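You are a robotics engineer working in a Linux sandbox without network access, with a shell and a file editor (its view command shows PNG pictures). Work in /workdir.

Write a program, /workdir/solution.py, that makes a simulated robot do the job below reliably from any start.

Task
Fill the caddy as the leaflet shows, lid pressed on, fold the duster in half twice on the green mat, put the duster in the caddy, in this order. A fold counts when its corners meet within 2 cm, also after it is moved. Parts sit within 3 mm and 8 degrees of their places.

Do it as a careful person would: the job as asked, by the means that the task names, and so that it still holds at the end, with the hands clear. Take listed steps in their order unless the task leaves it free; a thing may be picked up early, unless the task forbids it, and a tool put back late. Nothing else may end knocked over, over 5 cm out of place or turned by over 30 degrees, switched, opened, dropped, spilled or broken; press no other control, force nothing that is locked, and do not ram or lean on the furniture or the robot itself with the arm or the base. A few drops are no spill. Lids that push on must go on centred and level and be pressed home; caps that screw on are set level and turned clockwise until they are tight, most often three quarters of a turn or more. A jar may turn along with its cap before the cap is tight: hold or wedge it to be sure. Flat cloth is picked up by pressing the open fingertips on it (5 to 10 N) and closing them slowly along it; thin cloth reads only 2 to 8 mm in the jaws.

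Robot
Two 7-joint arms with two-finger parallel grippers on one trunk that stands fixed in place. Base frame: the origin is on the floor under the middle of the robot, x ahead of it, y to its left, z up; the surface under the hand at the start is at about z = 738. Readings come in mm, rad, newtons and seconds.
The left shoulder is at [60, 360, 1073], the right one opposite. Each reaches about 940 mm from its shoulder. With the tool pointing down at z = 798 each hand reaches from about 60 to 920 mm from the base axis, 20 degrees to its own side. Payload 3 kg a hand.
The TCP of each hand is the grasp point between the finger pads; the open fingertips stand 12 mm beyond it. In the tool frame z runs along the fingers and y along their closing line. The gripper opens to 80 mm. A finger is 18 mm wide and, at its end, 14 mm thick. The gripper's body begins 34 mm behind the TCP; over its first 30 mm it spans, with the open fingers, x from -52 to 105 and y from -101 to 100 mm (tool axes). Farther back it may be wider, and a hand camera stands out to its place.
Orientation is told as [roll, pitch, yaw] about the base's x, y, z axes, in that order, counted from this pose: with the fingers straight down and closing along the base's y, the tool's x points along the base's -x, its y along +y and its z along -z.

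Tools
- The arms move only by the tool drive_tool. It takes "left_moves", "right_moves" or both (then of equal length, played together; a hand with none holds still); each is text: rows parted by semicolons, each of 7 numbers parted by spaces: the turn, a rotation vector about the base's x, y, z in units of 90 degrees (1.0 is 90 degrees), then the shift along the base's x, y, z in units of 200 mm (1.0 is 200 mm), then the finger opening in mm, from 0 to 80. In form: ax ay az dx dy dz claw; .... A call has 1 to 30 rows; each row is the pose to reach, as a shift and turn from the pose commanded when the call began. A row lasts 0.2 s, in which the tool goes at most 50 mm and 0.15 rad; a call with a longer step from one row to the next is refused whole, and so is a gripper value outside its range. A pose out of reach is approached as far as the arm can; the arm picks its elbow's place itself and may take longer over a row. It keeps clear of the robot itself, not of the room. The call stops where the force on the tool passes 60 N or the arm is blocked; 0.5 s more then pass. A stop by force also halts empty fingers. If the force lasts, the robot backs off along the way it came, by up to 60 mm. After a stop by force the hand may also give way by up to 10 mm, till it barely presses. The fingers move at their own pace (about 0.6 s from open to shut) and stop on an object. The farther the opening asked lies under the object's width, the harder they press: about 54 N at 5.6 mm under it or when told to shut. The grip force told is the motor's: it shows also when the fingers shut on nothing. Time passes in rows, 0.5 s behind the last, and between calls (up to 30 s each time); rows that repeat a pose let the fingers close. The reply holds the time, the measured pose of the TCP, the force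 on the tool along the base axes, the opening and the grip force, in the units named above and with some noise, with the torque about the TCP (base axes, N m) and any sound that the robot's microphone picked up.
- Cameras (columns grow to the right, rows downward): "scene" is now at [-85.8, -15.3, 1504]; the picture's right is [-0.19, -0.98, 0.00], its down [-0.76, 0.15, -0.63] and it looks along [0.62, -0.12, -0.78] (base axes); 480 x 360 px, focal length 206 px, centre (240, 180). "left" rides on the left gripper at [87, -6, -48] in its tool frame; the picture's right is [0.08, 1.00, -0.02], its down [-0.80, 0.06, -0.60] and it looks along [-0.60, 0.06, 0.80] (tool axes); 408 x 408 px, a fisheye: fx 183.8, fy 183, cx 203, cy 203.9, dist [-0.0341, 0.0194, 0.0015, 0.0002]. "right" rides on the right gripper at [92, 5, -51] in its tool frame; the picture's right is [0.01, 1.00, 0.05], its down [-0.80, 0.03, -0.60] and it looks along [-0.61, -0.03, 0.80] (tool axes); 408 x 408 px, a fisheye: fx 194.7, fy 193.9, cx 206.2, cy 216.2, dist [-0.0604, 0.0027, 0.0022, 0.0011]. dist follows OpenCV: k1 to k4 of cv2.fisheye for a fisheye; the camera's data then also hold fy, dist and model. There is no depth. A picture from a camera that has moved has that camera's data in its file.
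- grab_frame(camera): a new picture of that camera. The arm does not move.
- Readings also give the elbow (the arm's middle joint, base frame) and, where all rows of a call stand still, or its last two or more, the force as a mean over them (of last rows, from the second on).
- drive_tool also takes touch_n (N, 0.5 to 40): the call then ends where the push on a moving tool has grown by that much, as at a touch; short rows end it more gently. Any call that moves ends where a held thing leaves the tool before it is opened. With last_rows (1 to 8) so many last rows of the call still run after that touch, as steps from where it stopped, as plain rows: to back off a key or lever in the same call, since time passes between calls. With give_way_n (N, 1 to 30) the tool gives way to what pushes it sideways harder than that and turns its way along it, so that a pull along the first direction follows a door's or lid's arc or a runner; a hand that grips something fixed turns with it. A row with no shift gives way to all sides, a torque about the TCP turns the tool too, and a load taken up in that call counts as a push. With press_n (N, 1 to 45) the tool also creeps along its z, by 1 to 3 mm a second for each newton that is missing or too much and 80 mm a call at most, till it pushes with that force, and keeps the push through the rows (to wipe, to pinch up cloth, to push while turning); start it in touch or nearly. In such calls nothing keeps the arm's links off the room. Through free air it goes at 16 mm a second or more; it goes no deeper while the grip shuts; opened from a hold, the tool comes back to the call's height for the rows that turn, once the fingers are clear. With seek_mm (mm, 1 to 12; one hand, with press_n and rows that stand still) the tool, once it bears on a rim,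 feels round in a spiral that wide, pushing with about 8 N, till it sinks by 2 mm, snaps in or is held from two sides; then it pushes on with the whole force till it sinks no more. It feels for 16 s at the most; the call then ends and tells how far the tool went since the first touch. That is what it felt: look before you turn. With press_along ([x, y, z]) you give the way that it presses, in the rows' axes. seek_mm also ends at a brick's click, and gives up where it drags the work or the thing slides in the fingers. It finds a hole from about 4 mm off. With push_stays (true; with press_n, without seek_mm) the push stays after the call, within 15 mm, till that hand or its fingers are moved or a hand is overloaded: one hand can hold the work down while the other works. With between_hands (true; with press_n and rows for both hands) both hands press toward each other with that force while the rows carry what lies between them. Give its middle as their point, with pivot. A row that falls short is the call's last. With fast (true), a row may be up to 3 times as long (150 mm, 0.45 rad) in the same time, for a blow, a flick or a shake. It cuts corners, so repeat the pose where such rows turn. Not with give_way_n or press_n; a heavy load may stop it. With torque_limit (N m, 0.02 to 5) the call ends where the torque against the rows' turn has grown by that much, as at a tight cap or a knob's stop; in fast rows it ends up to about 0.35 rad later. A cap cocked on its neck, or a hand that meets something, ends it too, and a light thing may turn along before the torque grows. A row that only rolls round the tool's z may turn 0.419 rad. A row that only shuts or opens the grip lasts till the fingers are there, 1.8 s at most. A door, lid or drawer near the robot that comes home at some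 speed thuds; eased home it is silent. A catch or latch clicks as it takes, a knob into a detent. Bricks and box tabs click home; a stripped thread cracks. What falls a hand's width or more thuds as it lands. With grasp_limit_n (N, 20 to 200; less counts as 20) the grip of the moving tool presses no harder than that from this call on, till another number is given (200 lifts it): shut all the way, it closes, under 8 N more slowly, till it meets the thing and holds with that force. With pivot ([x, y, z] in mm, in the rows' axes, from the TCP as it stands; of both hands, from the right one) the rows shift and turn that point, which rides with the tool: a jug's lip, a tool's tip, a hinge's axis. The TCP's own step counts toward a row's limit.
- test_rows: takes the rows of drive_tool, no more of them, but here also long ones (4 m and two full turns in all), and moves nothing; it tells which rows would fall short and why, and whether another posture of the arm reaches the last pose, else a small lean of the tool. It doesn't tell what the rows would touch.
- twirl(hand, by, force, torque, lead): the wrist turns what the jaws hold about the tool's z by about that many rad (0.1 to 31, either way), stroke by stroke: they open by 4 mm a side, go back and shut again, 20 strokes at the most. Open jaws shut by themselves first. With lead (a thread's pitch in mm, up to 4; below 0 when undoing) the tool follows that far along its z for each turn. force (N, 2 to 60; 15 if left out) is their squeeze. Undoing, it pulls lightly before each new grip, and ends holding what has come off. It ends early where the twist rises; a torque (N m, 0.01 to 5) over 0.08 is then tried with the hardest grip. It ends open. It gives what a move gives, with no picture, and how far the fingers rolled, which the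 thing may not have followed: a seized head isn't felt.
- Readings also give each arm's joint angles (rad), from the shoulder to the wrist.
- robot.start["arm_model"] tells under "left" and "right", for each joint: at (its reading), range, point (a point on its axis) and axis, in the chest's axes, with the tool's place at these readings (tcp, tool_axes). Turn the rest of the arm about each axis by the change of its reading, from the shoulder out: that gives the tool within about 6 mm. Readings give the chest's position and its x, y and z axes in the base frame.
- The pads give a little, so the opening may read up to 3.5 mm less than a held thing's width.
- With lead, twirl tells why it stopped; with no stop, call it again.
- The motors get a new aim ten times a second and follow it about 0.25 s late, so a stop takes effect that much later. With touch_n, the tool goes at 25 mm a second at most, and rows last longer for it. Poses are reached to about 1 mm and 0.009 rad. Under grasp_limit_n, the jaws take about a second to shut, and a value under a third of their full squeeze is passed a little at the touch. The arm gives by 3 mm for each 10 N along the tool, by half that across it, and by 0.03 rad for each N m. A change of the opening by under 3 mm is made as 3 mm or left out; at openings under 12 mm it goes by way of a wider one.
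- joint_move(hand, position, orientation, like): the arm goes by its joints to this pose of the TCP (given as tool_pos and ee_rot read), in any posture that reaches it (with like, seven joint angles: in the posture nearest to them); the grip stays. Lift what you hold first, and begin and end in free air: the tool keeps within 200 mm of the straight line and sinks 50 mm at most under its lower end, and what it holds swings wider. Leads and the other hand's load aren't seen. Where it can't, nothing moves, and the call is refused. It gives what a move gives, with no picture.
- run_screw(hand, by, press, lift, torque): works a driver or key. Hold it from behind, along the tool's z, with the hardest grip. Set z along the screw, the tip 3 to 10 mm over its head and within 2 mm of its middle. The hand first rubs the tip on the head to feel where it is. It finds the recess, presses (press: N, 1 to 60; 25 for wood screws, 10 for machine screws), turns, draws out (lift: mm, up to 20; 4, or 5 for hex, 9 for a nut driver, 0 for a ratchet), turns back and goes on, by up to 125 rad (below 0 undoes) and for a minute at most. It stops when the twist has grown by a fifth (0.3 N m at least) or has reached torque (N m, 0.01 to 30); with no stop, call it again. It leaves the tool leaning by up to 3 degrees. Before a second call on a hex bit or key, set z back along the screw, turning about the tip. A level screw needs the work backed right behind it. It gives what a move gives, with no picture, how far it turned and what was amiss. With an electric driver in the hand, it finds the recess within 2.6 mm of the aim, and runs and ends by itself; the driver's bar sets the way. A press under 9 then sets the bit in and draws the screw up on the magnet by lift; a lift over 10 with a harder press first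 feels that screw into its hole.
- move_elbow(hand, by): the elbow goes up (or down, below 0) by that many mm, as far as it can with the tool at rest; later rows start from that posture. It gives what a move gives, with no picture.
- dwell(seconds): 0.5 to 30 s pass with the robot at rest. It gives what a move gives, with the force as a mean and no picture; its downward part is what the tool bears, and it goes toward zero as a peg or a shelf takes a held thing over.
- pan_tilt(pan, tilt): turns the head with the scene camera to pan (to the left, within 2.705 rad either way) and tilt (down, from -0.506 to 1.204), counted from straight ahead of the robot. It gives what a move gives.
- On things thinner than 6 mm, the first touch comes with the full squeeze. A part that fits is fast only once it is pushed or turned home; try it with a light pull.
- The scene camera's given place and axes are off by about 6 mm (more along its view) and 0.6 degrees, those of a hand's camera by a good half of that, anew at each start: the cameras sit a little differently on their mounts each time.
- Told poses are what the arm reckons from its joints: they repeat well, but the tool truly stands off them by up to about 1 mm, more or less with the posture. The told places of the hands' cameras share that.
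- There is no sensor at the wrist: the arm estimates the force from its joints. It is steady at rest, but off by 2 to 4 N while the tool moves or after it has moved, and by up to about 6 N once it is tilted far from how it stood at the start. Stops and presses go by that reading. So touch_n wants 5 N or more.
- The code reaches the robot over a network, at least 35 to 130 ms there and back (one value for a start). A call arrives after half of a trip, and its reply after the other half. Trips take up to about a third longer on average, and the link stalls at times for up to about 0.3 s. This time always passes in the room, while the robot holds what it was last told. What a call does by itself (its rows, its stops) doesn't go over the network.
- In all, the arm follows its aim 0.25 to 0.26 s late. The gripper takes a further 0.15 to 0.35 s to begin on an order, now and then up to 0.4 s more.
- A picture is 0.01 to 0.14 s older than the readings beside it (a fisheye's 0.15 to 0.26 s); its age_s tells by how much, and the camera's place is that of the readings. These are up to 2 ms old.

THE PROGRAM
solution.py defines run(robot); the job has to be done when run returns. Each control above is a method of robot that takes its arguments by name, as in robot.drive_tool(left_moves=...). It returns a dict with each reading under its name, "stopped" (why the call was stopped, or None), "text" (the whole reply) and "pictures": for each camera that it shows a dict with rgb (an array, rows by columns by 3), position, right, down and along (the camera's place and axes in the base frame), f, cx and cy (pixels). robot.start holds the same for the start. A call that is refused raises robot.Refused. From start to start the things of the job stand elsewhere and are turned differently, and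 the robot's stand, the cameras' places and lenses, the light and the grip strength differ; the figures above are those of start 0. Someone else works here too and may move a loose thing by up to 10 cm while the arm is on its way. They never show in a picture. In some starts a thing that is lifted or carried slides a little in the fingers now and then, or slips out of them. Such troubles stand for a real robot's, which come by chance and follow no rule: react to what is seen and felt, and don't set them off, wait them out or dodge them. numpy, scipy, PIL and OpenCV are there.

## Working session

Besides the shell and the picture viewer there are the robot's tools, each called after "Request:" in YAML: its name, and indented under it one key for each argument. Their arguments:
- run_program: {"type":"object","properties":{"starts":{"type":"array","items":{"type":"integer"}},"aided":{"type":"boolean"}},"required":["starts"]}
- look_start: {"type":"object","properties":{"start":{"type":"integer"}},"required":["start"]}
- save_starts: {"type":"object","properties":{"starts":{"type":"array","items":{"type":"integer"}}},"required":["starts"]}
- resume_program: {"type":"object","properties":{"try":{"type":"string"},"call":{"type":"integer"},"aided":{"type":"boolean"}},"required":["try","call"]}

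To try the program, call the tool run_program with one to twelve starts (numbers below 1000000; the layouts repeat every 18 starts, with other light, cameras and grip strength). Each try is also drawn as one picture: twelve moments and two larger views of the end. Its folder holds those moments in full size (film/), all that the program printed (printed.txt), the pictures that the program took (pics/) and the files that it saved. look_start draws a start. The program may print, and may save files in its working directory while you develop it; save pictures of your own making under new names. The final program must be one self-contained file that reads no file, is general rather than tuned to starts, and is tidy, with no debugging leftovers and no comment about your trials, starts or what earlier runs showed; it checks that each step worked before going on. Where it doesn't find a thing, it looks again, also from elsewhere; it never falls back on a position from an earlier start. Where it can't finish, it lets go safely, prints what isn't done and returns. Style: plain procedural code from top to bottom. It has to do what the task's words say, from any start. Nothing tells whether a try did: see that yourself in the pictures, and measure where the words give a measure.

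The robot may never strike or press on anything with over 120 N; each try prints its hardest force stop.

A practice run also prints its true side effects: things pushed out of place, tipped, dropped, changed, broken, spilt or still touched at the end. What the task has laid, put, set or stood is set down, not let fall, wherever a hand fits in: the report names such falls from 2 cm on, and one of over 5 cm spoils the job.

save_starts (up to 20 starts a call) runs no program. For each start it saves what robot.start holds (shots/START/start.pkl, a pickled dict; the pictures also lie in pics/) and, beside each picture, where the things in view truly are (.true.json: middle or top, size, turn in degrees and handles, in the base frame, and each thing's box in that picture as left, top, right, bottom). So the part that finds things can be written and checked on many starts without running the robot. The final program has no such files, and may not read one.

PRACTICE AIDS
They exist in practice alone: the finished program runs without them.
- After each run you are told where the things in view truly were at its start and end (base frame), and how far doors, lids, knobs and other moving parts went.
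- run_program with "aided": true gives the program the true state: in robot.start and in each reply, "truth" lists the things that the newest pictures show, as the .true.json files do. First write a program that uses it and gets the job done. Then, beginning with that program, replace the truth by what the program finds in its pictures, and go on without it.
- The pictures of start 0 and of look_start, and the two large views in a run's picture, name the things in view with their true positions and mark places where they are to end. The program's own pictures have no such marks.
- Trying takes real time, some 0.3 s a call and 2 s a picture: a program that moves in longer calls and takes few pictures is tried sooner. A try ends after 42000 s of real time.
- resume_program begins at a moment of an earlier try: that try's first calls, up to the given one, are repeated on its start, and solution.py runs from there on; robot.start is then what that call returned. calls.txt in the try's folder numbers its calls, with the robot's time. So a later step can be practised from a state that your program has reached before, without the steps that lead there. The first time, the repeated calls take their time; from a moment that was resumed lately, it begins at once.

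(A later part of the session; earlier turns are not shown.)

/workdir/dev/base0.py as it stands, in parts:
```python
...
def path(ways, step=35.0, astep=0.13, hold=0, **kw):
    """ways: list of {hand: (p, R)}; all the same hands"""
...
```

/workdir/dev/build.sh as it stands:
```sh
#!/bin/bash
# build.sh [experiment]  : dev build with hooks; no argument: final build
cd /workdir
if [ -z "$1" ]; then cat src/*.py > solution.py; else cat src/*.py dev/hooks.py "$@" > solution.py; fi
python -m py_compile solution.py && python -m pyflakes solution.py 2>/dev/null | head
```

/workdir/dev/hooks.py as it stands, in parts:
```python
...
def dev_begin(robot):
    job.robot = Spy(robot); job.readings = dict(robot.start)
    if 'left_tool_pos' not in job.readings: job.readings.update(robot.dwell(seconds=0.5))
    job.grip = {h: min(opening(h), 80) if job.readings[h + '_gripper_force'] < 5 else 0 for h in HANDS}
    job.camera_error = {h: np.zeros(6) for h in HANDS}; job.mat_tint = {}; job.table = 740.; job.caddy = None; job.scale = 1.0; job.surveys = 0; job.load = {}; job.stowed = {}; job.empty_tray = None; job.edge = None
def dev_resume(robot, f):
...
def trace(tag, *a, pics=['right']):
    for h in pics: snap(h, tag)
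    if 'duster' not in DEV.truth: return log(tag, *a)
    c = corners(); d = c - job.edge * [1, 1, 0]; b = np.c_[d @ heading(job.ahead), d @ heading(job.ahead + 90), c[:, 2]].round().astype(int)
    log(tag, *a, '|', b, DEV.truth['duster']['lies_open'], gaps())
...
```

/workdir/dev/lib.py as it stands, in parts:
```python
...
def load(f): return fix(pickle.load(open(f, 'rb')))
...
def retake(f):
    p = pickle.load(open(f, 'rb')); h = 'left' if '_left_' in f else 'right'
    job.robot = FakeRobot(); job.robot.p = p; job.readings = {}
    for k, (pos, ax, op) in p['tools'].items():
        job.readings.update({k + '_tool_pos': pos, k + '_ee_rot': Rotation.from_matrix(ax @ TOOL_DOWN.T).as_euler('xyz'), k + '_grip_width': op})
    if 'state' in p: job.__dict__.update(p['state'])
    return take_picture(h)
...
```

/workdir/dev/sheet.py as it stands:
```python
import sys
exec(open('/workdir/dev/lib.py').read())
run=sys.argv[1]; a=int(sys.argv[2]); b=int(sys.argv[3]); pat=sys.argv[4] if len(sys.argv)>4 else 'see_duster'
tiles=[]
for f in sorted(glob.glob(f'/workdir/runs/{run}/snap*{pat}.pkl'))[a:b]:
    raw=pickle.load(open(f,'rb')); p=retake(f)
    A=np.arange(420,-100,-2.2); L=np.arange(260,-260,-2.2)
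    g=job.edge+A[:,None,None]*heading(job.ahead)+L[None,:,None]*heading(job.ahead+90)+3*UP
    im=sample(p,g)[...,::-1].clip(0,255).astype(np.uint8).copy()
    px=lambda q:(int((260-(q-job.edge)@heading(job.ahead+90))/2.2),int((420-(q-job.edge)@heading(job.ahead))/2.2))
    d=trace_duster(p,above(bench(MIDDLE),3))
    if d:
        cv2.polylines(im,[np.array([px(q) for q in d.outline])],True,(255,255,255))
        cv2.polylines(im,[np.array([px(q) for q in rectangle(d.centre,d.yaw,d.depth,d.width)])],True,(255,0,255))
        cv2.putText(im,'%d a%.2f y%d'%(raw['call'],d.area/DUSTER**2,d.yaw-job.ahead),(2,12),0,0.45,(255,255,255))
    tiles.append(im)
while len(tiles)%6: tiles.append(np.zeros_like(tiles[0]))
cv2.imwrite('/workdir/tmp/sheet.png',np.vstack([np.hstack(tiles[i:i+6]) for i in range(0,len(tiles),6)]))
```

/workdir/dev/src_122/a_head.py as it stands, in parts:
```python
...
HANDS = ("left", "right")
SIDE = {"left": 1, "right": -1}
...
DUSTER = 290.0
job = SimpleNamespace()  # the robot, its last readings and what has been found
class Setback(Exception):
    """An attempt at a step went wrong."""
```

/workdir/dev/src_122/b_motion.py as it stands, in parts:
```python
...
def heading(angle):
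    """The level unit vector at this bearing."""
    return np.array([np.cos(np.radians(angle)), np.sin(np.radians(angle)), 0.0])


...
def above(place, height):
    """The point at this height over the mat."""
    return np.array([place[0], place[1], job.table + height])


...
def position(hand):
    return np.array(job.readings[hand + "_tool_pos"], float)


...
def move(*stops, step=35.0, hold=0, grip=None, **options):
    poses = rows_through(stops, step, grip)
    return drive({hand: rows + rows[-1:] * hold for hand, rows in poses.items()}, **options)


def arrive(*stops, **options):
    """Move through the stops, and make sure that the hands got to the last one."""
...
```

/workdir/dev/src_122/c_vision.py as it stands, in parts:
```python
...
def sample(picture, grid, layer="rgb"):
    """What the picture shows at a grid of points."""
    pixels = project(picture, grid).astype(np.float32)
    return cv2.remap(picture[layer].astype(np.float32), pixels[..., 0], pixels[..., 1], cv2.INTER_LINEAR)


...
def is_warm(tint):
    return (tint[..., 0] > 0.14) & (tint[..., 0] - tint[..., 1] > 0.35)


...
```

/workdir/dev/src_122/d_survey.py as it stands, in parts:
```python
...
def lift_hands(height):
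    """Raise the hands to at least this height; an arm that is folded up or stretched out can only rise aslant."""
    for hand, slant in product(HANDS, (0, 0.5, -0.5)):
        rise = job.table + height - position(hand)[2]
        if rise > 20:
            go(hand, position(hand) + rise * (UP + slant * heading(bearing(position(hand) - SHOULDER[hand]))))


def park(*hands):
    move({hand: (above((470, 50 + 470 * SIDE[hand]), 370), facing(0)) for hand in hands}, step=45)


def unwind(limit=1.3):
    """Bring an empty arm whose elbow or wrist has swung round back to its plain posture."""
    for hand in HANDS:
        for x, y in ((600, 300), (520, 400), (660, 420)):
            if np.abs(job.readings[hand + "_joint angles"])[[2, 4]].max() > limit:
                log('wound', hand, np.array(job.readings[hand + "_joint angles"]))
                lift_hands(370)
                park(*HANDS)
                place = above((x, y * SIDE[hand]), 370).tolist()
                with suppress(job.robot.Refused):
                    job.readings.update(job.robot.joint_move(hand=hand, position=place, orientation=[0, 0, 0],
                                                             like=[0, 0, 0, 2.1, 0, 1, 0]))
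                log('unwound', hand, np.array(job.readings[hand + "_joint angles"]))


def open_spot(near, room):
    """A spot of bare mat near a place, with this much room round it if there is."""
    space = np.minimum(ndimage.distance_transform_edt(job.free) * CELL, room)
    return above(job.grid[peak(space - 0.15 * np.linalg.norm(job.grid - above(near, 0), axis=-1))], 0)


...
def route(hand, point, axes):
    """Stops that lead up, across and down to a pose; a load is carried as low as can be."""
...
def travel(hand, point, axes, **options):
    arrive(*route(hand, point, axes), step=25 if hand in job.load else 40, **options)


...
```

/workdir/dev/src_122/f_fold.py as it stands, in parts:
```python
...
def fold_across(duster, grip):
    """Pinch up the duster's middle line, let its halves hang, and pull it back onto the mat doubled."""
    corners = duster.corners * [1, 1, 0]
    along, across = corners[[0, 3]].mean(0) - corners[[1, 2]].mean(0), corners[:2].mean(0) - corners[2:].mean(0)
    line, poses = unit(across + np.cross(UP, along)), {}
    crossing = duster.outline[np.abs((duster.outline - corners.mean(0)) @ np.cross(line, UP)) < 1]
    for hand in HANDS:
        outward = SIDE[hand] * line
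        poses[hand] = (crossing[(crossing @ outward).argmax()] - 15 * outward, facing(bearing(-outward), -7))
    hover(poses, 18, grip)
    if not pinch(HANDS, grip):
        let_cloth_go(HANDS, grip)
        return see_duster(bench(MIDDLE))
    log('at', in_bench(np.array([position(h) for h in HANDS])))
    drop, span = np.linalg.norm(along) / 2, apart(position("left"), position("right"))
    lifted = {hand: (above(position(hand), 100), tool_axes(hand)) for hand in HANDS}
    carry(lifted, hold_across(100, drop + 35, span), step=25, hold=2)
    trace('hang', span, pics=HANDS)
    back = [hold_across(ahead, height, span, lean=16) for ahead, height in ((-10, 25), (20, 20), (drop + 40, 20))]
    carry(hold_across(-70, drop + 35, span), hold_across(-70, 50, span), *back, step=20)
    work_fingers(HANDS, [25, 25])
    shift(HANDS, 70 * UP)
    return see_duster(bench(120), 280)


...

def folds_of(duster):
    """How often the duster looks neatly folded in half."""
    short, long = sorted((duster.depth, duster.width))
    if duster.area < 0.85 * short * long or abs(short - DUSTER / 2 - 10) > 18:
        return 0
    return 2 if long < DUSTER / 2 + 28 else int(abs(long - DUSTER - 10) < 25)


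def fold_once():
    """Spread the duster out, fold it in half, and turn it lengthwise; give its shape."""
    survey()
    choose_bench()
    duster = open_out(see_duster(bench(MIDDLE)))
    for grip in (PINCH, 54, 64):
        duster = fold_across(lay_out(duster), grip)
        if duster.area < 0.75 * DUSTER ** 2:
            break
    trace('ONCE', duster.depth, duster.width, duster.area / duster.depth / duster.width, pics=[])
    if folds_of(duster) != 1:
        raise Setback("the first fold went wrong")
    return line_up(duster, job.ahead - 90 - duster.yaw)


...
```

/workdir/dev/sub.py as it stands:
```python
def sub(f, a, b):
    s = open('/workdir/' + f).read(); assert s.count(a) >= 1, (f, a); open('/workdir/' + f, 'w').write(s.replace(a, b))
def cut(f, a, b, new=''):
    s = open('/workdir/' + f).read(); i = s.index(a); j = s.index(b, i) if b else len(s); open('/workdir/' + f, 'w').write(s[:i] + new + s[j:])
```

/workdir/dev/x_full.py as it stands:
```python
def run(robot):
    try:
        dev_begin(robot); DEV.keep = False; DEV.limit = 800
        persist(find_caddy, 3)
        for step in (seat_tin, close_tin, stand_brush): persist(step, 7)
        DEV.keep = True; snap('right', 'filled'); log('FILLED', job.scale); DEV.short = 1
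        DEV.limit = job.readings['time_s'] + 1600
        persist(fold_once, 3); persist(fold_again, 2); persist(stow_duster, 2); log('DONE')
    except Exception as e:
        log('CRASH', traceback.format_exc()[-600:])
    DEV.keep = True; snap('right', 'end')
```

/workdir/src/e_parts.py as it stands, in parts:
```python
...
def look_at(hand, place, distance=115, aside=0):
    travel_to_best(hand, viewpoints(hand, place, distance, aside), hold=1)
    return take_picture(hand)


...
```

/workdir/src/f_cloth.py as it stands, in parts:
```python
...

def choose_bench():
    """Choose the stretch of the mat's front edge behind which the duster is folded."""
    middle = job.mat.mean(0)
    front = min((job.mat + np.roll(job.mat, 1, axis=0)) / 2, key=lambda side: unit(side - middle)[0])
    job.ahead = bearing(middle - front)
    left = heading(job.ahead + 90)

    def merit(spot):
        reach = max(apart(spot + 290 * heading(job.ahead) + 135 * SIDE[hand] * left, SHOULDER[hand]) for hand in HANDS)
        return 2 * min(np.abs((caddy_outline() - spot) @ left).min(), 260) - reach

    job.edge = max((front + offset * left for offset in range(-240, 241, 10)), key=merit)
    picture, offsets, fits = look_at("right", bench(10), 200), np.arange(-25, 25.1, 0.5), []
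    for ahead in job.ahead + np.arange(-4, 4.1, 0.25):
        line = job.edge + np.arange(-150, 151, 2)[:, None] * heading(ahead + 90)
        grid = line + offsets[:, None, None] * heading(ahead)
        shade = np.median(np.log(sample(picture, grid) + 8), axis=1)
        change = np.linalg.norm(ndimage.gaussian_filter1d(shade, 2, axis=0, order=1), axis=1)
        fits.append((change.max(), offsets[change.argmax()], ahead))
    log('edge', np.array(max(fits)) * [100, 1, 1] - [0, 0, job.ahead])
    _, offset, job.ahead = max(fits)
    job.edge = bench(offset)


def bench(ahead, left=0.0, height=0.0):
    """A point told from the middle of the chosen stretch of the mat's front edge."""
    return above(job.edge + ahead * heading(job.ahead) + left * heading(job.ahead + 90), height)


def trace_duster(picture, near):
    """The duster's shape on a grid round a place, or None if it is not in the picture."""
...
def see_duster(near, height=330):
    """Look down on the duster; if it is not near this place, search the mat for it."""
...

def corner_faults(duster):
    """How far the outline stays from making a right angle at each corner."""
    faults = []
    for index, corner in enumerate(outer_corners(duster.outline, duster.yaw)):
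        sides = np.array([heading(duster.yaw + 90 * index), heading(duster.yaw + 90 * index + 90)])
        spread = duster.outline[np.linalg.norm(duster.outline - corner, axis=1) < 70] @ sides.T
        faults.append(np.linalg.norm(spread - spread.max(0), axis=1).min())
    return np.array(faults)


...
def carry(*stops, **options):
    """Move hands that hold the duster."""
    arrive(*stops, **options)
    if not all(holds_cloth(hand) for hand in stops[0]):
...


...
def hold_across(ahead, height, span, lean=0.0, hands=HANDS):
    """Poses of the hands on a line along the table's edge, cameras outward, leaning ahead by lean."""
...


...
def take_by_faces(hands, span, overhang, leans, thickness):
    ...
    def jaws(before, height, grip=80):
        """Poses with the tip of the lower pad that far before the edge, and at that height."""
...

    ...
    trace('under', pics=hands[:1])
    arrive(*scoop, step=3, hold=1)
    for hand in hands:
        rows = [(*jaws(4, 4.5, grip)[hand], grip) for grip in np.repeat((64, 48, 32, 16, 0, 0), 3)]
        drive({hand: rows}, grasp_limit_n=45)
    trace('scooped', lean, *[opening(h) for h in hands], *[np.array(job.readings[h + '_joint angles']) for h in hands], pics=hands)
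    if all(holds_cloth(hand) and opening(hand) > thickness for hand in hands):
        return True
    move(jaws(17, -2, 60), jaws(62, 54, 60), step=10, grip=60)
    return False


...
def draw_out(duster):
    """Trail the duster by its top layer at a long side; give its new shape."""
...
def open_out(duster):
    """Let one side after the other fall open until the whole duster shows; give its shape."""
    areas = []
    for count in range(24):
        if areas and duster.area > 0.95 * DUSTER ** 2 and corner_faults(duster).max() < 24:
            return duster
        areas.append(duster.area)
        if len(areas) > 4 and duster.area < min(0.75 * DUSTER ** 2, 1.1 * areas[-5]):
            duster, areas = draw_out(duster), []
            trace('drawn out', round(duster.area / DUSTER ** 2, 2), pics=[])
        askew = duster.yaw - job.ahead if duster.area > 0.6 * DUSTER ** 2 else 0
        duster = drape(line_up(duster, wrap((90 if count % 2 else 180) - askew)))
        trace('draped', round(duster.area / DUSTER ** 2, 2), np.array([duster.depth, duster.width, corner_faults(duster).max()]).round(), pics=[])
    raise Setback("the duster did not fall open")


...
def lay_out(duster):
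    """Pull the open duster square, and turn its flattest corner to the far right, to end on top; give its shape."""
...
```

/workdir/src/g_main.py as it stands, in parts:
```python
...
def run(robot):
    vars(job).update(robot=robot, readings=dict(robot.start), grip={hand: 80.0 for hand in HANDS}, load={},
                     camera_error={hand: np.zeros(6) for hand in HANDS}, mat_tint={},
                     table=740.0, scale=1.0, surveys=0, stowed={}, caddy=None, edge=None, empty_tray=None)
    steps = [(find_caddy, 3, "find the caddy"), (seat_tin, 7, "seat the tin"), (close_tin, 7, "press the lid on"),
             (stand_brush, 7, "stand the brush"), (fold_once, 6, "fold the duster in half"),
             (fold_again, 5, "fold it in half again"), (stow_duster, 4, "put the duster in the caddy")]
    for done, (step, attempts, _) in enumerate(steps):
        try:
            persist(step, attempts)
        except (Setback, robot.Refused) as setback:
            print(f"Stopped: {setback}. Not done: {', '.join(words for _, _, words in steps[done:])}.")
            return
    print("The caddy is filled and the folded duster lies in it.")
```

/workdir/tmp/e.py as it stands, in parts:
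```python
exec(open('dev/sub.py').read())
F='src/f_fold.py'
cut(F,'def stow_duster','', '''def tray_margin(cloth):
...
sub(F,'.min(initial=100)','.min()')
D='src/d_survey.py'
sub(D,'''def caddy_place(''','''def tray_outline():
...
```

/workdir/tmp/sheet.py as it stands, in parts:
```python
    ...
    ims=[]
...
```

View /workdir/tmp/sheet.png

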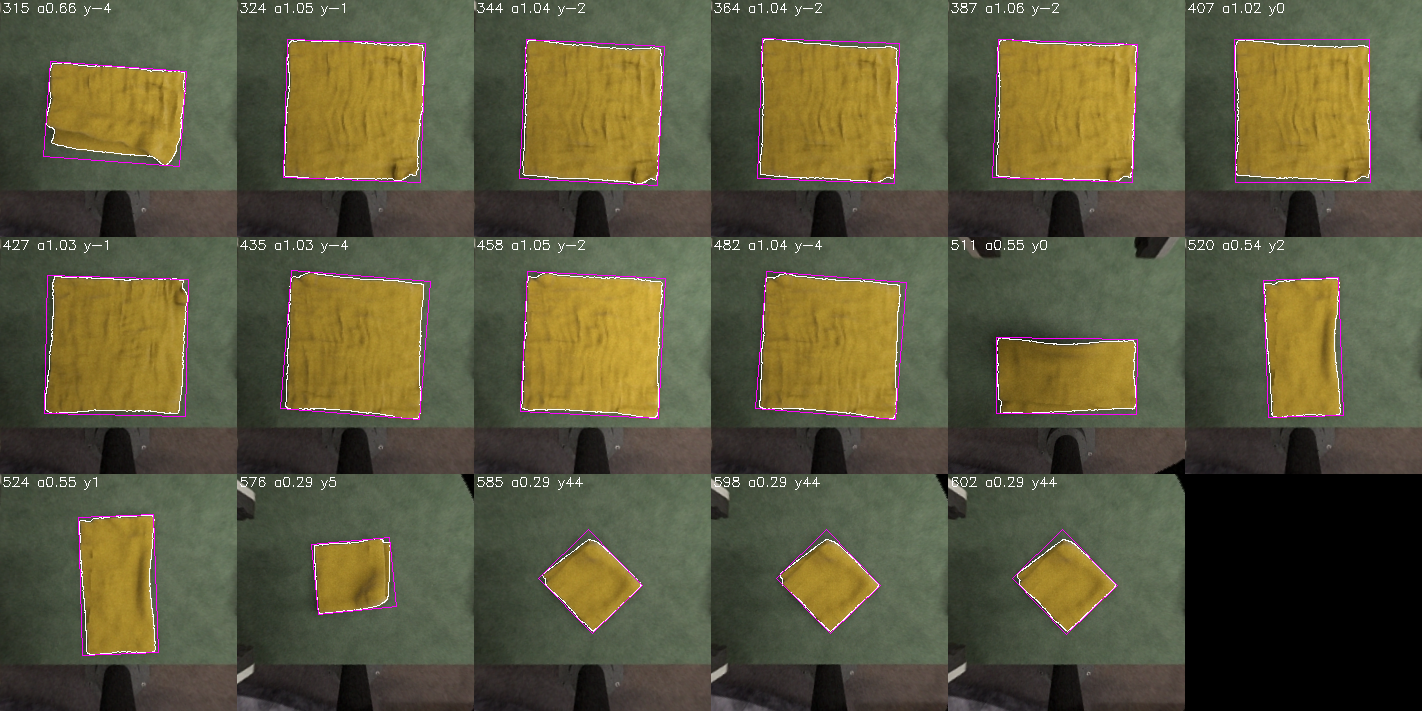

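```bash
cd /workdir && cat > dev/gapdata.py <<'E'
exec(open('/workdir/dev/lib.py').read())
import re
def log(*a): pass
out=[]
for d in sorted(glob.glob('/workdir/runs/*_start*')):
    n=int(os.path.basename(d)[:3])
    if n<85 or not os.path.exists(d+'/log.txt'): continue
    L=[re.match(r'\[(\d+) (\d+)\] (\S+) ?(.*)',l) for l in open(d+'/log.txt')]; L=[(int(m[1]),m[3],m[4]) for m in L if m]
    if not any(k=='ONCE' for _,k,_ in L): continue
    snaps={}
    for f in sorted(glob.glob(d+'/snap*see_duster.pkl')): snaps[pickle.load(open(f,'rb'))['call']]=f
    def shape(call):
        cs=[c for c in snaps if c<=call]
        if not cs: return None
        f=snaps[max(cs)]; p=retake(f); s=trace_duster(p,above(bench(150),3))
        return s and dict(outline=s.outline,eye=s.eye,yaw=s.yaw,depth=s.depth,width=s.width,area=s.area,corners=s.corners,f=f,edge=job.edge,ahead=job.ahead,table=job.table)
    cur=None; meas=None
    for c,k,r in L:
        if '|' not in r: continue
        C=np.array(eval(r.split('| ')[1].split()[0]))
        if k=='measured': meas=(c,r,C)
        if k=='ONCE' and meas:
            cur=dict(run=os.path.basename(d),call=c,flat=shape(meas[0]),flatC=meas[2],sides=eval(meas[1].split()[0]),once=shape(c),onceC=C); out.append(cur); meas=None
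        if k in('pinched','hang') : globals()[k]=C
        if k=='ONCE' and cur: cur.update(pinched=pinched,hang=hang)
        if cur and k in('strip','TWICE','READY') and k not in cur: cur[k]=shape(c); cur[k+'C']=C; cur[k+'r']=r
        if cur and k=='STOWED': cur['endC']=C
pickle.dump(out,open('/workdir/tmp/gap.pkl','wb')); print(len(out), sorted(set(o['run'][:3] for o in out)))
E
time python dev/gapdata.py; df -h /workdir | tail -1
```

```text
52 ['091', '104', '109', '110', '114', '115', '116', '117', '118', '119', '123', '133']
/dev/vda        252G   13G   69G  16% /
real	0m20.016s
user	0m16.915s
sys	0m3.340s
```

```bash
cd /workdir && cat > dev/gapfit.py <<'E'
exec(open('/workdir/dev/lib.py').read())
D=[o for o in pickle.load(open('/workdir/tmp/gap.pkl','rb')) if o['run'][:3]>='104']
def depths(s, lo=12, hi=40):
    o=s['outline']; a=o@heading(s['yaw']); l=o@heading(s['yaw']+90); r=[]
    for sg in (1,-1):
        d=(sg*l).max()-sg*l; m=(d>lo)&(d<hi); mid=a.mean()
        r.append(np.median(a[m&(a>mid+50)])-np.median(a[m&(a<mid-50)]))
    return np.array(r)
rows=[]
for o in D:
    F=o['flatC']; idx=[(F[:,0]*a+F[:,1]*b).argmax() for a,b in((1,1),(-1,1),(-1,-1),(1,-1))]
    C=o['onceC'][idx]; P=o['pinched'][idx]; F=F[idx]
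    g=np.array([C[1]-C[0],C[2]-C[3]])  # >0: top layer longer
    if np.abs(g).max()>45: continue
    asym=np.array([(P[1,0]-F[1,0])-(F[0,0]-P[0,0]),(P[2,0]-F[2,0])-(F[3,0]-P[3,0])])
    e=depths(o['once'])-depths(o['flat'])/2
    E=o.get('endC',o.get('TWICEC')); end=E is not None and round(np.linalg.norm(E[:,None]-E,axis=2).max())
    T=o.get('TWICE'); side=depths(o['flat']).mean()
    rows.append((np.abs(g[:,0]).max(),o['run'][:3]+'/'+o['run'][9:],g[:,0],g[:,1],asym,e.round(),round(o['once']['depth']-side/2),T and np.round([T['depth']-side/2,T['width']-side/2]),end))
for r in sorted(rows,key=lambda r:r[0])[::1]: print(*[str(x).replace('. ',' ').replace('.]',']').replace('  ',' ').replace('[ ','[') for x in r[1:]])
G=np.concatenate([r[2] for r in rows]); Ee=np.concatenate([r[5] for r in rows]); A=np.concatenate([r[4] for r in rows])
print('gap mean',G.mean(),'sd',G.std(),'corr asym',np.corrcoef(G,A)[0,1], 'asym',A.mean(),A.std(), 'resid', (G-A).std())
E
python dev/gapfit.py
```

```text
117/202 [0 0] [0 4] [5 4] [-3 -2] 3 [-2 1] 10
118/199 [0 0] [4 4] [6 7] [0 -1] 7 [3 8] 5
118/204 [0 0] [1 1] [2 5] [-2 1] 2 [1 7] 9
104/160 [1 0] [8 9] [5 -1] [-3 -0] 3 [5 12] 22
114/196 [1 0] [7 6] [3 1] [-1 0] 4 [6 12] 22
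116/196 [-1 1] [3 8] [3 0] [-0 -2] 3 [6 6] 9
118/197 [1 1] [2 2] [1 3] [-2 -0] 5 [2 3] 9
118/203 [-1 0] [4 -1] [-3 4] [2 -3] 6 [2 5] 9
118/213 [-1 1] [2 -2] [-2 5] [2 -2] 5 [1 6] 11
133/3012 [0 -1] [1 -1] [1 5] [-2 0] 3 [1 7] 12
104/161 [2 0] [2 2] [5 6] [-4 -5] 0 [4 6] 13
104/163 [-1 2] [5 5] [-3 6] [2 -2] 6 [147  3] 292
104/168 [1 -2] [-2 -1] [4 4] [2 -3] 4 [131  4] 13
104/171 [-2 -1] [-1 4] [2 4] [-2 3] 5 [1 7] 19
109/166 [2 -2] [0 -3] [7 -1] [3 -4] 7 [0 11] 12
109/174 [-1 2] [6 2] [-2 6] [3 -1] 6 [-0 8] 10
109/176 [0 2] [3 2] [1 5] [1 1] 6 [-1 7] 10
109/177 [-1 -2] [-3 -1] [1 2] [-3 -4] 2 [1 7] 8
115/202 [0 2] [4 4] [5 4] [-1 -1] 7 [-1 5] 9
118/200 [-1 2] [6 4] [-2 7] [-2 0] 4 [2 6] 7
123/2011 [-1 2] [3 6] [4 0] [-0 0] 6 None False
123/2014 [-1 -2] [-2 3] [3 0] [-1 1] 3 [6 4] 9
104/162 [-1 3] [3 3] [3 6] [0 -5] 4 [-1 5] 14
104/165 [2 -3] [-1 4] [6 -4] [-1 -4] 4 [4 12] 15
104/170 [1 3] [9 2] [-1 6] [4 1] 8 [141  3] 291
109/160 [2 3] [4 6] [7 -3] [-1 1] 6 [6 19] 34
109/172 [-3 1] [-2 3] [2 3] [1 -3] 5 [4 15] 18
109/175 [2 -3] [0 1] [6 2] [1 -2] 4 [1 7] 12
118/198 [-3 3] [0 -1] [4 3] [2 -3] 4 [-0 8] 10
118/206 [-3 0] [4 4] [3 2] [-1 2] 5 [-1 6] 10
133/3021 [3 -1] [1 -1] [1 7] [1 1] 8 [7 8] 7
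109/164 [0 4] [0 1] [1 5] [-0 2] 5 [3 8] 15
109/180 [4 -3] [0 -3] [7 -1] [2 -3] 5 [1 10] 14
109/184 [-1 4] [3 3] [7 4] [4 -3] 8 [8 17] 13
110/160 [4 0] [-3 -2] [3 0] [1 1] 4 [3 13] 18
118/201 [-3 4] [-3 1] [3 6] [1 -1] 4 [3 15] 14
118/208 [1 -4] [-4 -2] [1 4] [-1 -3] 3 [6 11] 12
133/3015 [-4 0] [-3 1] [0 6] [-0 1] 5 [3 5] 12
133/3018 [-4 0] [1 5] [8 4] [3 -2] 4 [4 11] 10
133/3020 [-4 2] [1 1] [-4 5] [2 0] 7 [-1 8] 12
118/207 [-5 1] [0 6] [3 5] [-3 -0] 3 [5 8] 9
133/3022 [-5 -2] [-1 6] [6 2] [1 2] 6 [5 5] 9
104/169 [-5 -6] [6 3] [-3 7] [6 3] 9 [132  5] 282
119/205 [-6 -4] [6 3] [0 -1] [1 2] 7 None False
109/173 [-8 -5] [2 5] [1 3] [2 0] 6 [1 6] 13
118/205 [-8 -1] [5 0] [1 0] [2 2] 6 [1 3] 12
133/3013 [-3 -10] [3 5] [5 2] [-4 1] 5 [5 10] 11
133/3014 [-10 -5] [5 8] [9 1] [-7 -1] 5 [128  5] 287
133/3017 [-10 -7] [-3 2] [1 2] [1 5] 6 [134  6] 287
133/3023 [24 -1] [6 6] [9 6] [16 20] 28 [16 35] 33
gap mean -0.68 sd 3.9746194786419493 corr asym 0.29235150350008204 asym 2.93 3.0141499630907553 resid 4.2282265786024285
```

```bash
cd /workdir && python dev/sheet.py 133_start3019 0 60 && python -c "
import cv2,numpy as np
im=cv2.imread('tmp/sheet.png'); h=237; t=[im[r*h:(r+1)*h,c*h:(c+1)*h] for r in range(im.shape[0]//h) for c in range(6)]
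t=[cv2.resize(x,(160,160),interpolation=cv2.INTER_AREA) for x in t]
cv2.imwrite('tmp/sheet.png',np.vstack([np.hstack(t[i:i+10]) for i in range(0,len(t)-9,10)]))"
```

```text
(no output)
```

View /workdir/tmp/sheet.png

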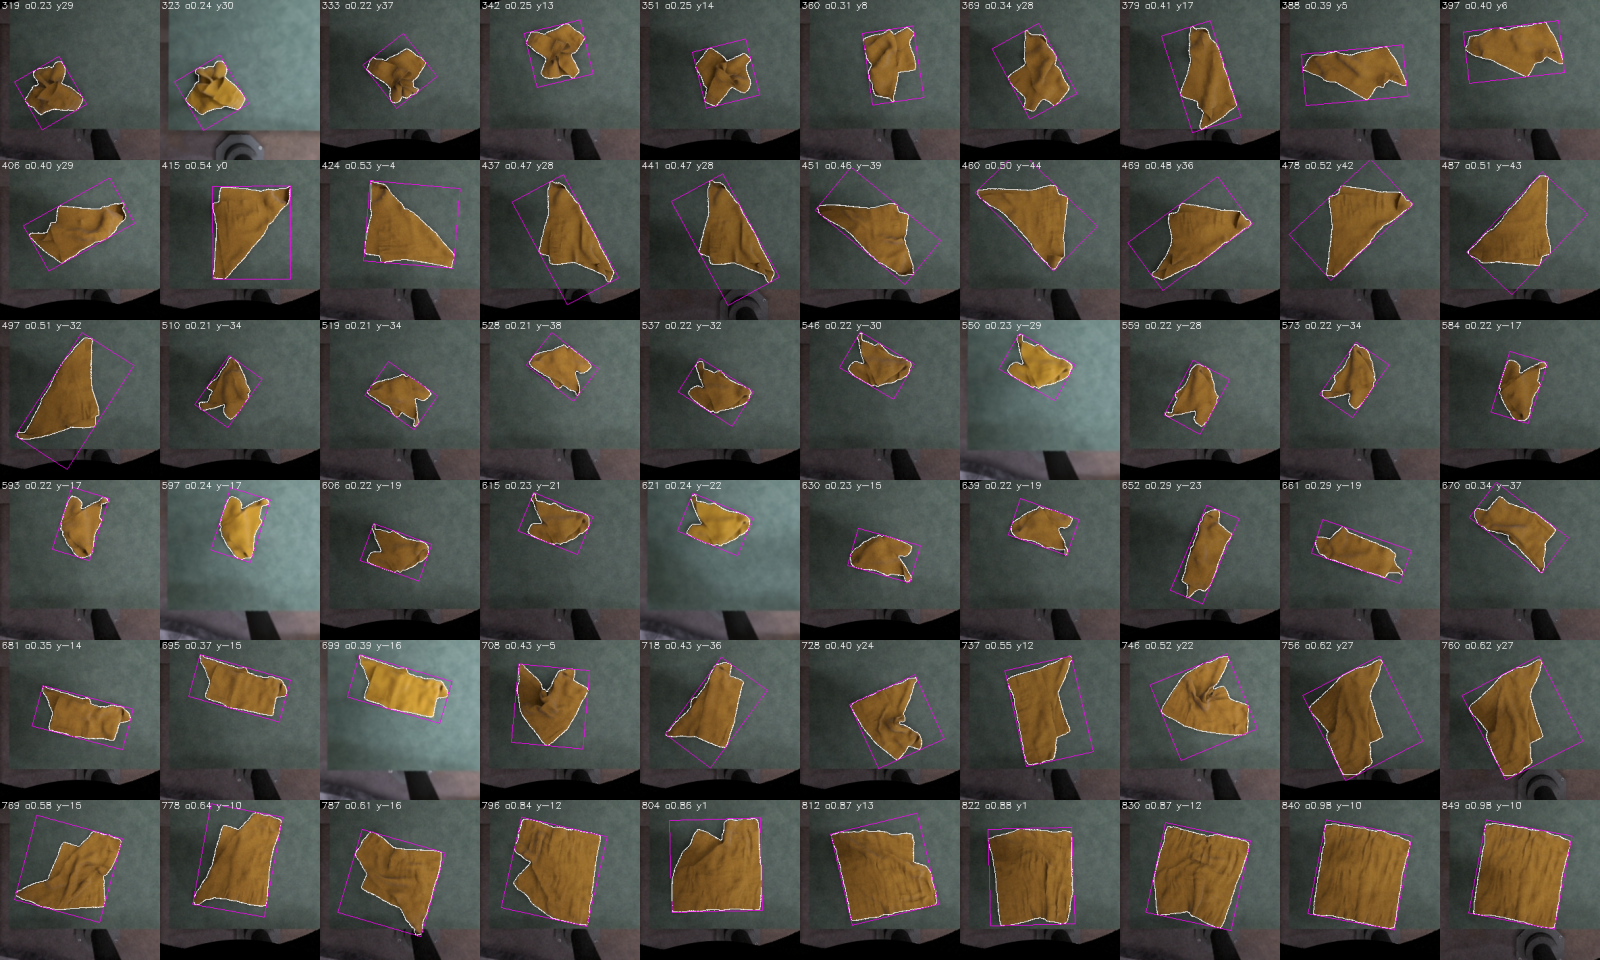

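```bash
cd /workdir && cat > dev/x_probe.py <<'E'
def run(robot):
    dev_begin(robot)
    print(position('right'), np.degrees(job.readings['right_ee_rot']).round(), job.readings['right_joint angles'], job.readings['right_elbow'], robot.start['stopped'])
E
dev/build.sh dev/x_probe.py; sed -n 24,37p runs/133_start3016/calls.txt | tr '\n' ';'; python - <<'E'
import pickle,glob
s=pickle.load(open(sorted(glob.glob('/workdir/shots/*/start.pkl'))[0],'rb'))
print([j['range'] for j in s['arm_model']['right']['joints']] if 'joints' in s['arm_model']['right'] else s['arm_model']['right'].keys())
E
```

```text
24 34.2 s drive_tool;25 34.3 s grab_frame;26 34.6 s test_rows;27 36.4 s drive_tool;28 36.5 s grab_frame;29 36.9 s test_rows;30 43.0 s drive_tool;31 43.1 s grab_frame;32 43.4 s test_rows;33 45.8 s drive_tool;34 45.9 s grab_frame;35 46.2 s test_rows;36 47.1 s drive_tool;37 48.1 s drive_tool;dict_keys(['at', 'range', 'point', 'axis', 'slides', 'tcp', 'tool_axes'])
```

Request:
resume_program:
  try: "133_start3016"
  call: 36

```text
start 3016: the program ran to its end; ended at 47 s after 0 calls; force stops 0; side effects: none; picture: runs/134_start3016/film.png
truly, at the start (base frame, mm): wax tin middle [824.0, 336.0, 772.0], turned -36.0 degrees; wax brush middle [622.0, 233.0, 760.0], turned 173.0 degrees; tin lid middle [799.0, 179.0, 756.0], turned -146.0 degrees; duster middle [461.0, 161.0, 769.0], its own corners [[516.0, 231.0, 751.0], [550.0, 148.0, 762.0], [403.0, 149.0, 751.0], [389.0, 234.0, 751.0]], 21% lying open; green mat top [692.0, -75.0, 751.0], turned -88.0 degrees; caddy top [613.0, -346.0, 757.0], turned -72.0 degrees; caddy middle [577.0, -357.0, 766.0], turned -72.0 degrees; waxing caddy leaflet middle [915.0, -120.0, 875.0], turned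 -88.0 degrees; ladder rung middle [622.0, -614.0, 853.0], turned -88.0 degrees; ladder rung middle [564.0, -616.0, 853.0], turned -88.0 degrees
truly, at the end (base frame, mm): wax tin middle [824.0, 336.0, 772.0], turned -36.0 degrees; wax brush middle [622.0, 233.0, 760.0], turned 173.0 degrees; tin lid middle [799.0, 179.0, 756.0], turned -146.0 degrees; duster middle [461.0, 161.0, 769.0], its own corners [[516.0, 231.0, 751.0], [550.0, 148.0, 762.0], [403.0, 149.0, 751.0], [389.0, 234.0, 751.0]], 21% lying open; green mat top [692.0, -75.0, 751.0], turned -88.0 degrees; caddy top [613.0, -346.0, 757.0], turned -72.0 degrees; caddy middle [577.0, -357.0, 766.0], turned -72.0 degrees; ladder rung middle [564.0, -616.0, 853.0], turned -88.0 degrees; ladder rung middle [622.0, -614.0, 853.0], turned -88.0 degrees
[ 383.4 -311.4  819.1] [  0.  10. 150.] [-0.784, 0.072, 0.721, 2.887, -1.232, 0.131, -1.463] [158.1, -380.8, 1384.0] stopped in row 1 (right hand): the arm was blocked (arm near the robot's body); the commanded pose is now the measured one
```

```bash
cd /workdir && cat > dev/gapfit.py <<'E'
exec(open('/workdir/dev/lib.py').read())
D=[o for o in pickle.load(open('/workdir/tmp/gap.pkl','rb')) if o['run'][:3]>=sys.argv[1]]
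def pair(C): d=np.linalg.norm(C[:,None]-C,axis=2)[np.triu_indices(4,1)]; return np.sort(d)
for k,i in (('once',1),('strip',1),('TWICE',5),('READY',5)):
    R=[]
    for o in D:
        s=o.get(k)
        if not s: continue
        side=np.sqrt(o['flat']['area']); a,b=sorted((s['depth'],s['width']))
        R.append((round(pair(o[k+'C'])[i]),round(a-side/2),round(b-side/(1 if i==1 else 2))))
    print(k,' '.join('%d:%d,%d'%r for r in sorted(R) if r[0]<100))
print(np.round([np.sqrt(o['flat']['area'])-np.mean(pair(o['flatC'])[:4]) for o in D]).astype(int))
E
python dev/gapfit.py 109
```

```text
once 2:3,9 2:4,10 3:3,6 3:6,10 3:7,9 3:10,8 4:4,7 4:4,9 4:5,10 4:6,6 4:8,9 4:8,10 4:8,11 5:4,7 5:4,13 5:5,6 5:5,7 5:5,13 5:7,12 5:8,10 5:9,9 6:3,11 6:4,5 6:6,7 6:6,11 6:7,7 6:7,11 6:7,12 7:3,9 7:7,4 8:5,10 8:6,12 8:6,16 8:9,10 9:4,13 9:8,9 10:3,13 10:7,17 13:5,19 16:6,5 25:18,13
strip 2:4,7 2:4,10 2:6,7 2:10,5 3:3,1 4:3,2 4:4,-1 4:5,7 4:5,8 4:6,7 5:3,5 5:4,2 5:4,5 5:4,10 5:5,-1 5:6,4 5:7,6 5:7,7 5:7,8 5:7,9 5:8,4 6:4,3 6:4,9 6:5,2 6:5,9 6:6,7 6:6,7 7:4,6 7:5,11 7:7,1 8:4,5 8:6,12 9:7,11 9:8,7 10:3,8 10:4,8 12:6,13 13:6,15 15:6,2 25:17,11
TWICE 5:0,2 5:2,4 6:2,7 6:2,8 6:5,7 7:0,6 7:0,8 7:2,8 7:6,6 8:0,6 8:4,6 8:4,9 8:6,7 9:1,9 9:1,10 9:2,7 9:2,7 9:2,7 9:3,8 9:4,8 9:4,9 9:5,8 9:7,11 9:7,16 9:9,9 10:0,9 10:1,10 10:3,15 11:5,12 12:0,10 12:2,5 13:4,16 14:3,13 14:6,10 20:6,11 25:4,17 32:6,25
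READY 5:0,4 6:0,2 6:2,8 6:3,8 7:1,6 7:2,7 7:3,5 7:3,8 7:3,9 7:5,7 7:6,8 8:0,5 8:2,9 8:3,7 8:4,5 8:7,11 9:0,6 9:1,7 9:2,6 9:3,10 9:4,9 9:6,6 9:7,14 9:9,9 10:2,7 10:2,8 11:2,11 11:2,15 11:3,4 11:5,9 11:7,10 13:1,8 13:4,13 13:5,12 20:7,10 24:3,19 31:6,24
[13 10 12  8 10  8 10  6  9 11 13 12 10  6  9  8 11 11 11  6 14  8  8  7  9 12 11  7  8  7 10  9 11 10  8 11 10  9 12  8  8]
```

```bash
cd /workdir && cp -r src dev/src_133 && python - <<'E'
exec(open('dev/sub.py').read())
# plain posture and second try of a blocked travel
cut('src/d_survey.py','def unwind(limit=1.3):','def open_spot','''def winding(hand):
    """How far (rad) the elbow or the wrist has swung round."""
    return np.abs(job.readings[hand + "_joint angles"])[[2, 4]].max()


def take_plain_posture(hand):
    """Park the empty hands, and bring this arm to its plain posture."""
    log('wound', hand, np.array(job.readings[hand + "_joint angles"]))
    for x, y in ((600, 300), (520, 400), (660, 420)):
        lift_hands(370)
        park(*HANDS)
        place = above((x, y * SIDE[hand]), 370).tolist()
        with suppress(job.robot.Refused):
            job.readings.update(job.robot.joint_move(hand=hand, position=place, orientation=[0, 0, 0],
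                                                     like=[0, 0, 0, 2.1, 0, 1, 0]))
            if winding(hand) < 0.7:
                return


def unwind(limit=1.3):
    for hand in HANDS:
        if winding(hand) > limit:
            take_plain_posture(hand)


''')
sub('src/d_survey.py','''    arrive(*route(hand, point, axes), step=25 if hand in job.load else 40, **options)
''','''    """Go to a pose; an empty arm that gets caught on the way sets out once more from its plain posture."""
    if not job.load:
        with suppress(Setback):
            return arrive(*route(hand, point, axes), step=40, **options)
        take_plain_posture(hand)
    return arrive(*route(hand, point, axes), step=25, **options)
''')
# the bench is chosen once, and the duster is left out of the search for the edge
sub('src/f_fold.py','''    choose_bench()
''','''    if job.edge is None:
        choose_bench()
''')
cut('src/f_cloth.py','    job.edge = max((front','def bench(','''    spot = max((front + offset * left for offset in range(-240, 241, 10)), key=merit)
    picture, offsets, fits = look_at("right", spot + 10 * heading(job.ahead), 200), np.arange(-25, 25.1, 0.5), []
    for ahead in job.ahead + np.arange(-4, 4.1, 0.25):
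        grid = spot + np.arange(-150, 151, 2)[:, None] * heading(ahead + 90) + offsets[:, None, None] * heading(ahead)
        greenest = sample(picture, grid[-30:], "tint")[..., 0].mean(0).argsort()  # the duster may hide some of the edge
        shade = np.median(np.log(sample(picture, grid[:, greenest[:100]]) + 8), axis=1)
        change = np.linalg.norm(ndimage.gaussian_filter1d(shade, 2, axis=0, order=1), axis=1)
        fits.append((change.max(), offsets[change.argmax()], ahead))
    log('edge', np.array(max(fits)) * [100, 1, 1] - [0, 0, job.ahead])
    _, offset, job.ahead = max(fits)
    job.edge = spot + offset * heading(job.ahead)


''')
E
grep -h "edge \[" runs/11[6-9]*/log.txt runs/133*/log.txt | sed 's/.*edge //' | tr '\n' ' '
```

```text
[8.2,5.,-0.5] [14.6,9.5,0.2] [4.8,6.5,-0.2] [8.7,3.,-0.8] [4.2,1.,0.] [7.6,7.,-0.5] [9.6,4.5,-0.5] [3.,-1.,0.2] [9.6,1.,0.2] [11.5,4.5,0.5] [5.7,4.,-0.5] [11.,5.5,0.2] [11.1,7.,-0.2] [3.1,9.5,-0.5] [10.9,4.,0.3] [9.5,4.5,0.] [9.9,14.,0.8] [5.5,2.,0.2] [6.,-15.5,3.] [10.1,5.,0.] [7.2,7.,0.2] [16.,-17.,2.] [4.9,0.5,1.8] [12.4,4.,0.2] [9.4,4.5,0.] [6.1,7.5,-0.5] [3.,3.5,-0.8] [7.5,8.5,-1.] [10.7,7.,-0.5] 
```

```bash
cd /workdir && python - <<'E'
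exec(open('dev/sub.py').read())
cut('src/f_cloth.py','    for ahead in job.ahead + np.arange(-4, 4.1, 0.25):','        change = np.linalg','''    lefts = np.arange(-150, 151, 2)[:, None]
    hidden = is_warm(sample(picture, np.array([spot + 24 * heading(job.ahead) + lefts * left]), "tint"))[0]
    if hidden.mean() > 0.9:
        raise Setback("the duster hides the table's edge")
    for ahead in job.ahead + np.arange(-4, 4.1, 0.25):
        grid = spot + lefts[~hidden] * heading(ahead + 90) + offsets[:, None, None] * heading(ahead)
        shade = np.median(np.log(sample(picture, grid) + 8), axis=1)
''')
# lean the wrists away from the shoulders before the table
sub('src/f_fold.py','''    back = [hold_across(ahead, height, span, lean=16) for ahead, height in ((-10, 25), (20, 20), (drop + 40, 20))]
    carry(hold_across(-70, drop + 35, span), hold_across(-70, 50, span), *back, step=20)
''','''    way = ((-60, drop + 35, 28), (-60, 50, 24), (-10, 25, 16), (20, 20, 16), (drop + 40, 20, 16))
    carry(*(hold_across(ahead, height, span, lean) for ahead, height, lean in way), step=20)
    log('joints', *[np.array(job.readings[h + '_joint angles']) for h in HANDS])
''')
# tighter judgement of the folds
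cut('src/f_fold.py','def folds_of(duster):','def fold_once','''def folds_of(duster):
    """How often the duster looks neatly folded in half; corners that don't meet make it look too large."""
    short, long = np.sort([duster.depth, duster.width]) - job.side / 2
    leeway = min(job.refolds, 4)
    log('folds', short, long if long < 60 else long - job.side / 2, duster.area / duster.depth / duster.width)
    if not is_rectangle(duster) or not -12 < short < 12.5 + leeway:
        return 0
    return 2 if long < 16.5 + leeway else int(-15 < long - job.side / 2 < 22 + leeway)


''')
sub('src/f_cloth.py','def corner_faults(duster):','''def is_rectangle(duster):
    return duster.area > 0.85 * duster.depth * duster.width


def corner_faults(duster):''')
sub('src/f_cloth.py','''    areas = []
    for count in range(24):
''','''    if is_rectangle(duster) and duster.area < 0.65 * DUSTER ** 2:
        duster = draw_out(duster)
        trace('drawn out', round(duster.area / DUSTER ** 2, 2), pics=[])
    areas = []
    for count in range(24):
''')
sub('src/f_fold.py','''        duster = fold_across(lay_out(duster), grip)
''','''        duster = lay_out(duster)
        job.side, job.refolds = np.sqrt(duster.area), job.refolds + 1
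        duster = fold_across(duster, grip)
''')
sub('src/f_fold.py','job.refolds','job.foldings')
sub('src/f_fold.py','min(job.foldings, 4)','min(job.foldings, 5)')
sub('src/f_fold.py','12.5 + leeway','11.5 + leeway'); sub('src/f_fold.py','16.5 + leeway','15.5 + leeway'); sub('src/f_fold.py','22 + leeway','21 + leeway')
sub('src/g_main.py','surveys=0,','surveys=0, foldings=0,')
sub('dev/hooks.py','job.edge = None','job.edge = None; job.foldings = 0; job.side = 298.')
sub('src/f_cloth.py','''    move(jaws(17, -2, 60), jaws(62, 54, 60), step=10, grip=60)
''','''    move(jaws(17, -2, 60), jaws(62, 54, 60), step=10, grip=60)
    move(approach[0], hold_across(150, 100, span, 0, hands), step=20)
''')
E
dev/build.sh dev/x_cloth.py; sed -n '/^def fold_once/,/^# -----/p' src/f_fold.py
```

```text
def fold_once():
    """Spread the duster out, fold it in half, and turn it lengthwise; give its shape."""
    survey()
    if job.edge is None:
        choose_bench()
    duster = open_out(see_duster(bench(MIDDLE)))
    for grip in (PINCH, 54, 64):
        duster = lay_out(duster)
        job.side, job.foldings = np.sqrt(duster.area), job.foldings + 1
        duster = fold_across(duster, grip)
        if duster.area < 0.75 * DUSTER ** 2:
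            break
    trace('ONCE', duster.depth, duster.width, duster.area / duster.depth / duster.width, pics=[])
    if folds_of(duster) != 1:
        raise Setback("the first fold went wrong")
    return line_up(duster, job.ahead - 90 - duster.yaw)


def fold_again():
    """Fold the doubled duster in half again, and turn its loose corners to the table's edge."""
    duster = see_duster(bench(MIDDLE))
    if apart(duster.centre, bench(MIDDLE)) > 25:
        duster = line_up(duster, job.ahead - duster.yaw)
    if folds_of(duster) != 1:
        duster = fold_once()
    duster = fold_over(duster)
    trace('TWICE', duster.depth, duster.width, duster.area / duster.depth / duster.width, pics=[])
    if folds_of(duster) != 2:
        raise Setback("the second fold went wrong")
    line_up(duster, job.ahead + 135 - duster.yaw)


# ---------------------------------------------------------------- putting the duster away
```

Request:
resume_program:
  try: "133_start3014"
  call: 219
  aided: true

```text
start 3014: the program ran to its end; ended at 875 s after 294 calls; force stops 0; side effects: none; picture: runs/135_start3014/film.png
truly, at the start (base frame, mm): wax tin middle [735.0, 284.0, 755.0], turned 65.0 degrees; wax brush middle [624.0, 268.0, 745.0], turned 8.0 degrees; tin lid middle [856.0, 320.0, 741.0], turned 71.0 degrees; duster middle [484.0, 256.0, 754.0], its own corners [[562.0, 300.0, 736.0], [580.0, 221.0, 747.0], [412.0, 252.0, 737.0], [437.0, 340.0, 737.0]], 23% lying open; green mat top [684.0, -43.0, 735.0], turned -90.0 degrees; caddy top [596.0, -329.0, 741.0], turned -98.0 degrees; caddy middle [560.0, -324.0, 750.0], turned -98.0 degrees
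truly, at the end (base frame, mm): wax tin middle [460.0, -265.0, 767.0], turned 56.0 degrees; wax brush middle [446.0, -364.0, 799.0], turned 158.0 degrees; tin lid middle [460.0, -265.0, 786.0], turned 74.0 degrees; duster middle [602.0, -329.0, 747.0], its own corners [[539.0, -260.0, 748.0], [542.0, -262.0, 754.0], [539.0, -261.0, 752.0], [542.0, -262.0, 749.0]], 25% lying open; green mat top [684.0, -43.0, 735.0], turned -90.0 degrees; caddy top [596.0, -329.0, 741.0], turned -98.0 degrees; ladder rung middle [470.0, -577.0, 841.0], turned -90.0 degrees; ladder rung middle [530.0, -577.0, 841.0], turned -90.0 degrees; ladder rung middle [589.0, -578.0, 841.0], turned -90.0 degrees; caddy middle [560.0, -324.0, 750.0], turned -98.0 degrees; rung stand middle [530.0, -577.0, 750.0], turned 0.0 degrees
```

```bash
cd /workdir && python dev/summ.py 135 | cut -c1-600; grep -E "joints|folds|edge|wound|FELL|CRASH" runs/135*/log.txt | cut -c1-200
```

```text
3014: .54 .72 .94 sk3(0) sk8(10) sk4(1) t sk2(2) p(44 2.4 2.8) ONCE@171:[4,6] strip[4,5] sc(35 2.8 2.4)=[4,4] TWICE@231:6/5 READY@269:7/5 sc(42 4.5)=9 l(4.2) way135,0,0,0 c1.14 STOWED@292:7/4
[17 355] edge [5.2,2.,0.]
[165 632] joints [0.3,0.5,0.1,2.2,0.1,0.7,-1.4] [0.7,0.6,-0.1,2.,0.3,0.8,-1.3]
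[171 643] folds 3.81 4.55 0.96
[184 667] folds 3.01 1.93 0.97
[225 755] wound left [-2.4,0.7,2.2,2.3,-0.6,1.3,0.1]
[231 770] folds 3.79 11.91 0.96
[253 804] folds 4.22 12.00 0.95
```

```bash
cd /workdir && sed -i "s/job.readings\['time_s'\] + 1600/job.readings['time_s'] + 2600/; s/persist(fold_again, 2)/persist(fold_again, 3)/" dev/x_full.py && dev/build.sh dev/x_full.py && tail -5 solution.py
```

```text
        DEV.limit = job.readings['time_s'] + 2600
        persist(fold_once, 3); persist(fold_again, 3); persist(stow_duster, 2); log('DONE')
    except Exception as e:
        log('CRASH', traceback.format_exc()[-600:])
    DEV.keep = True; snap('right', 'end')
```

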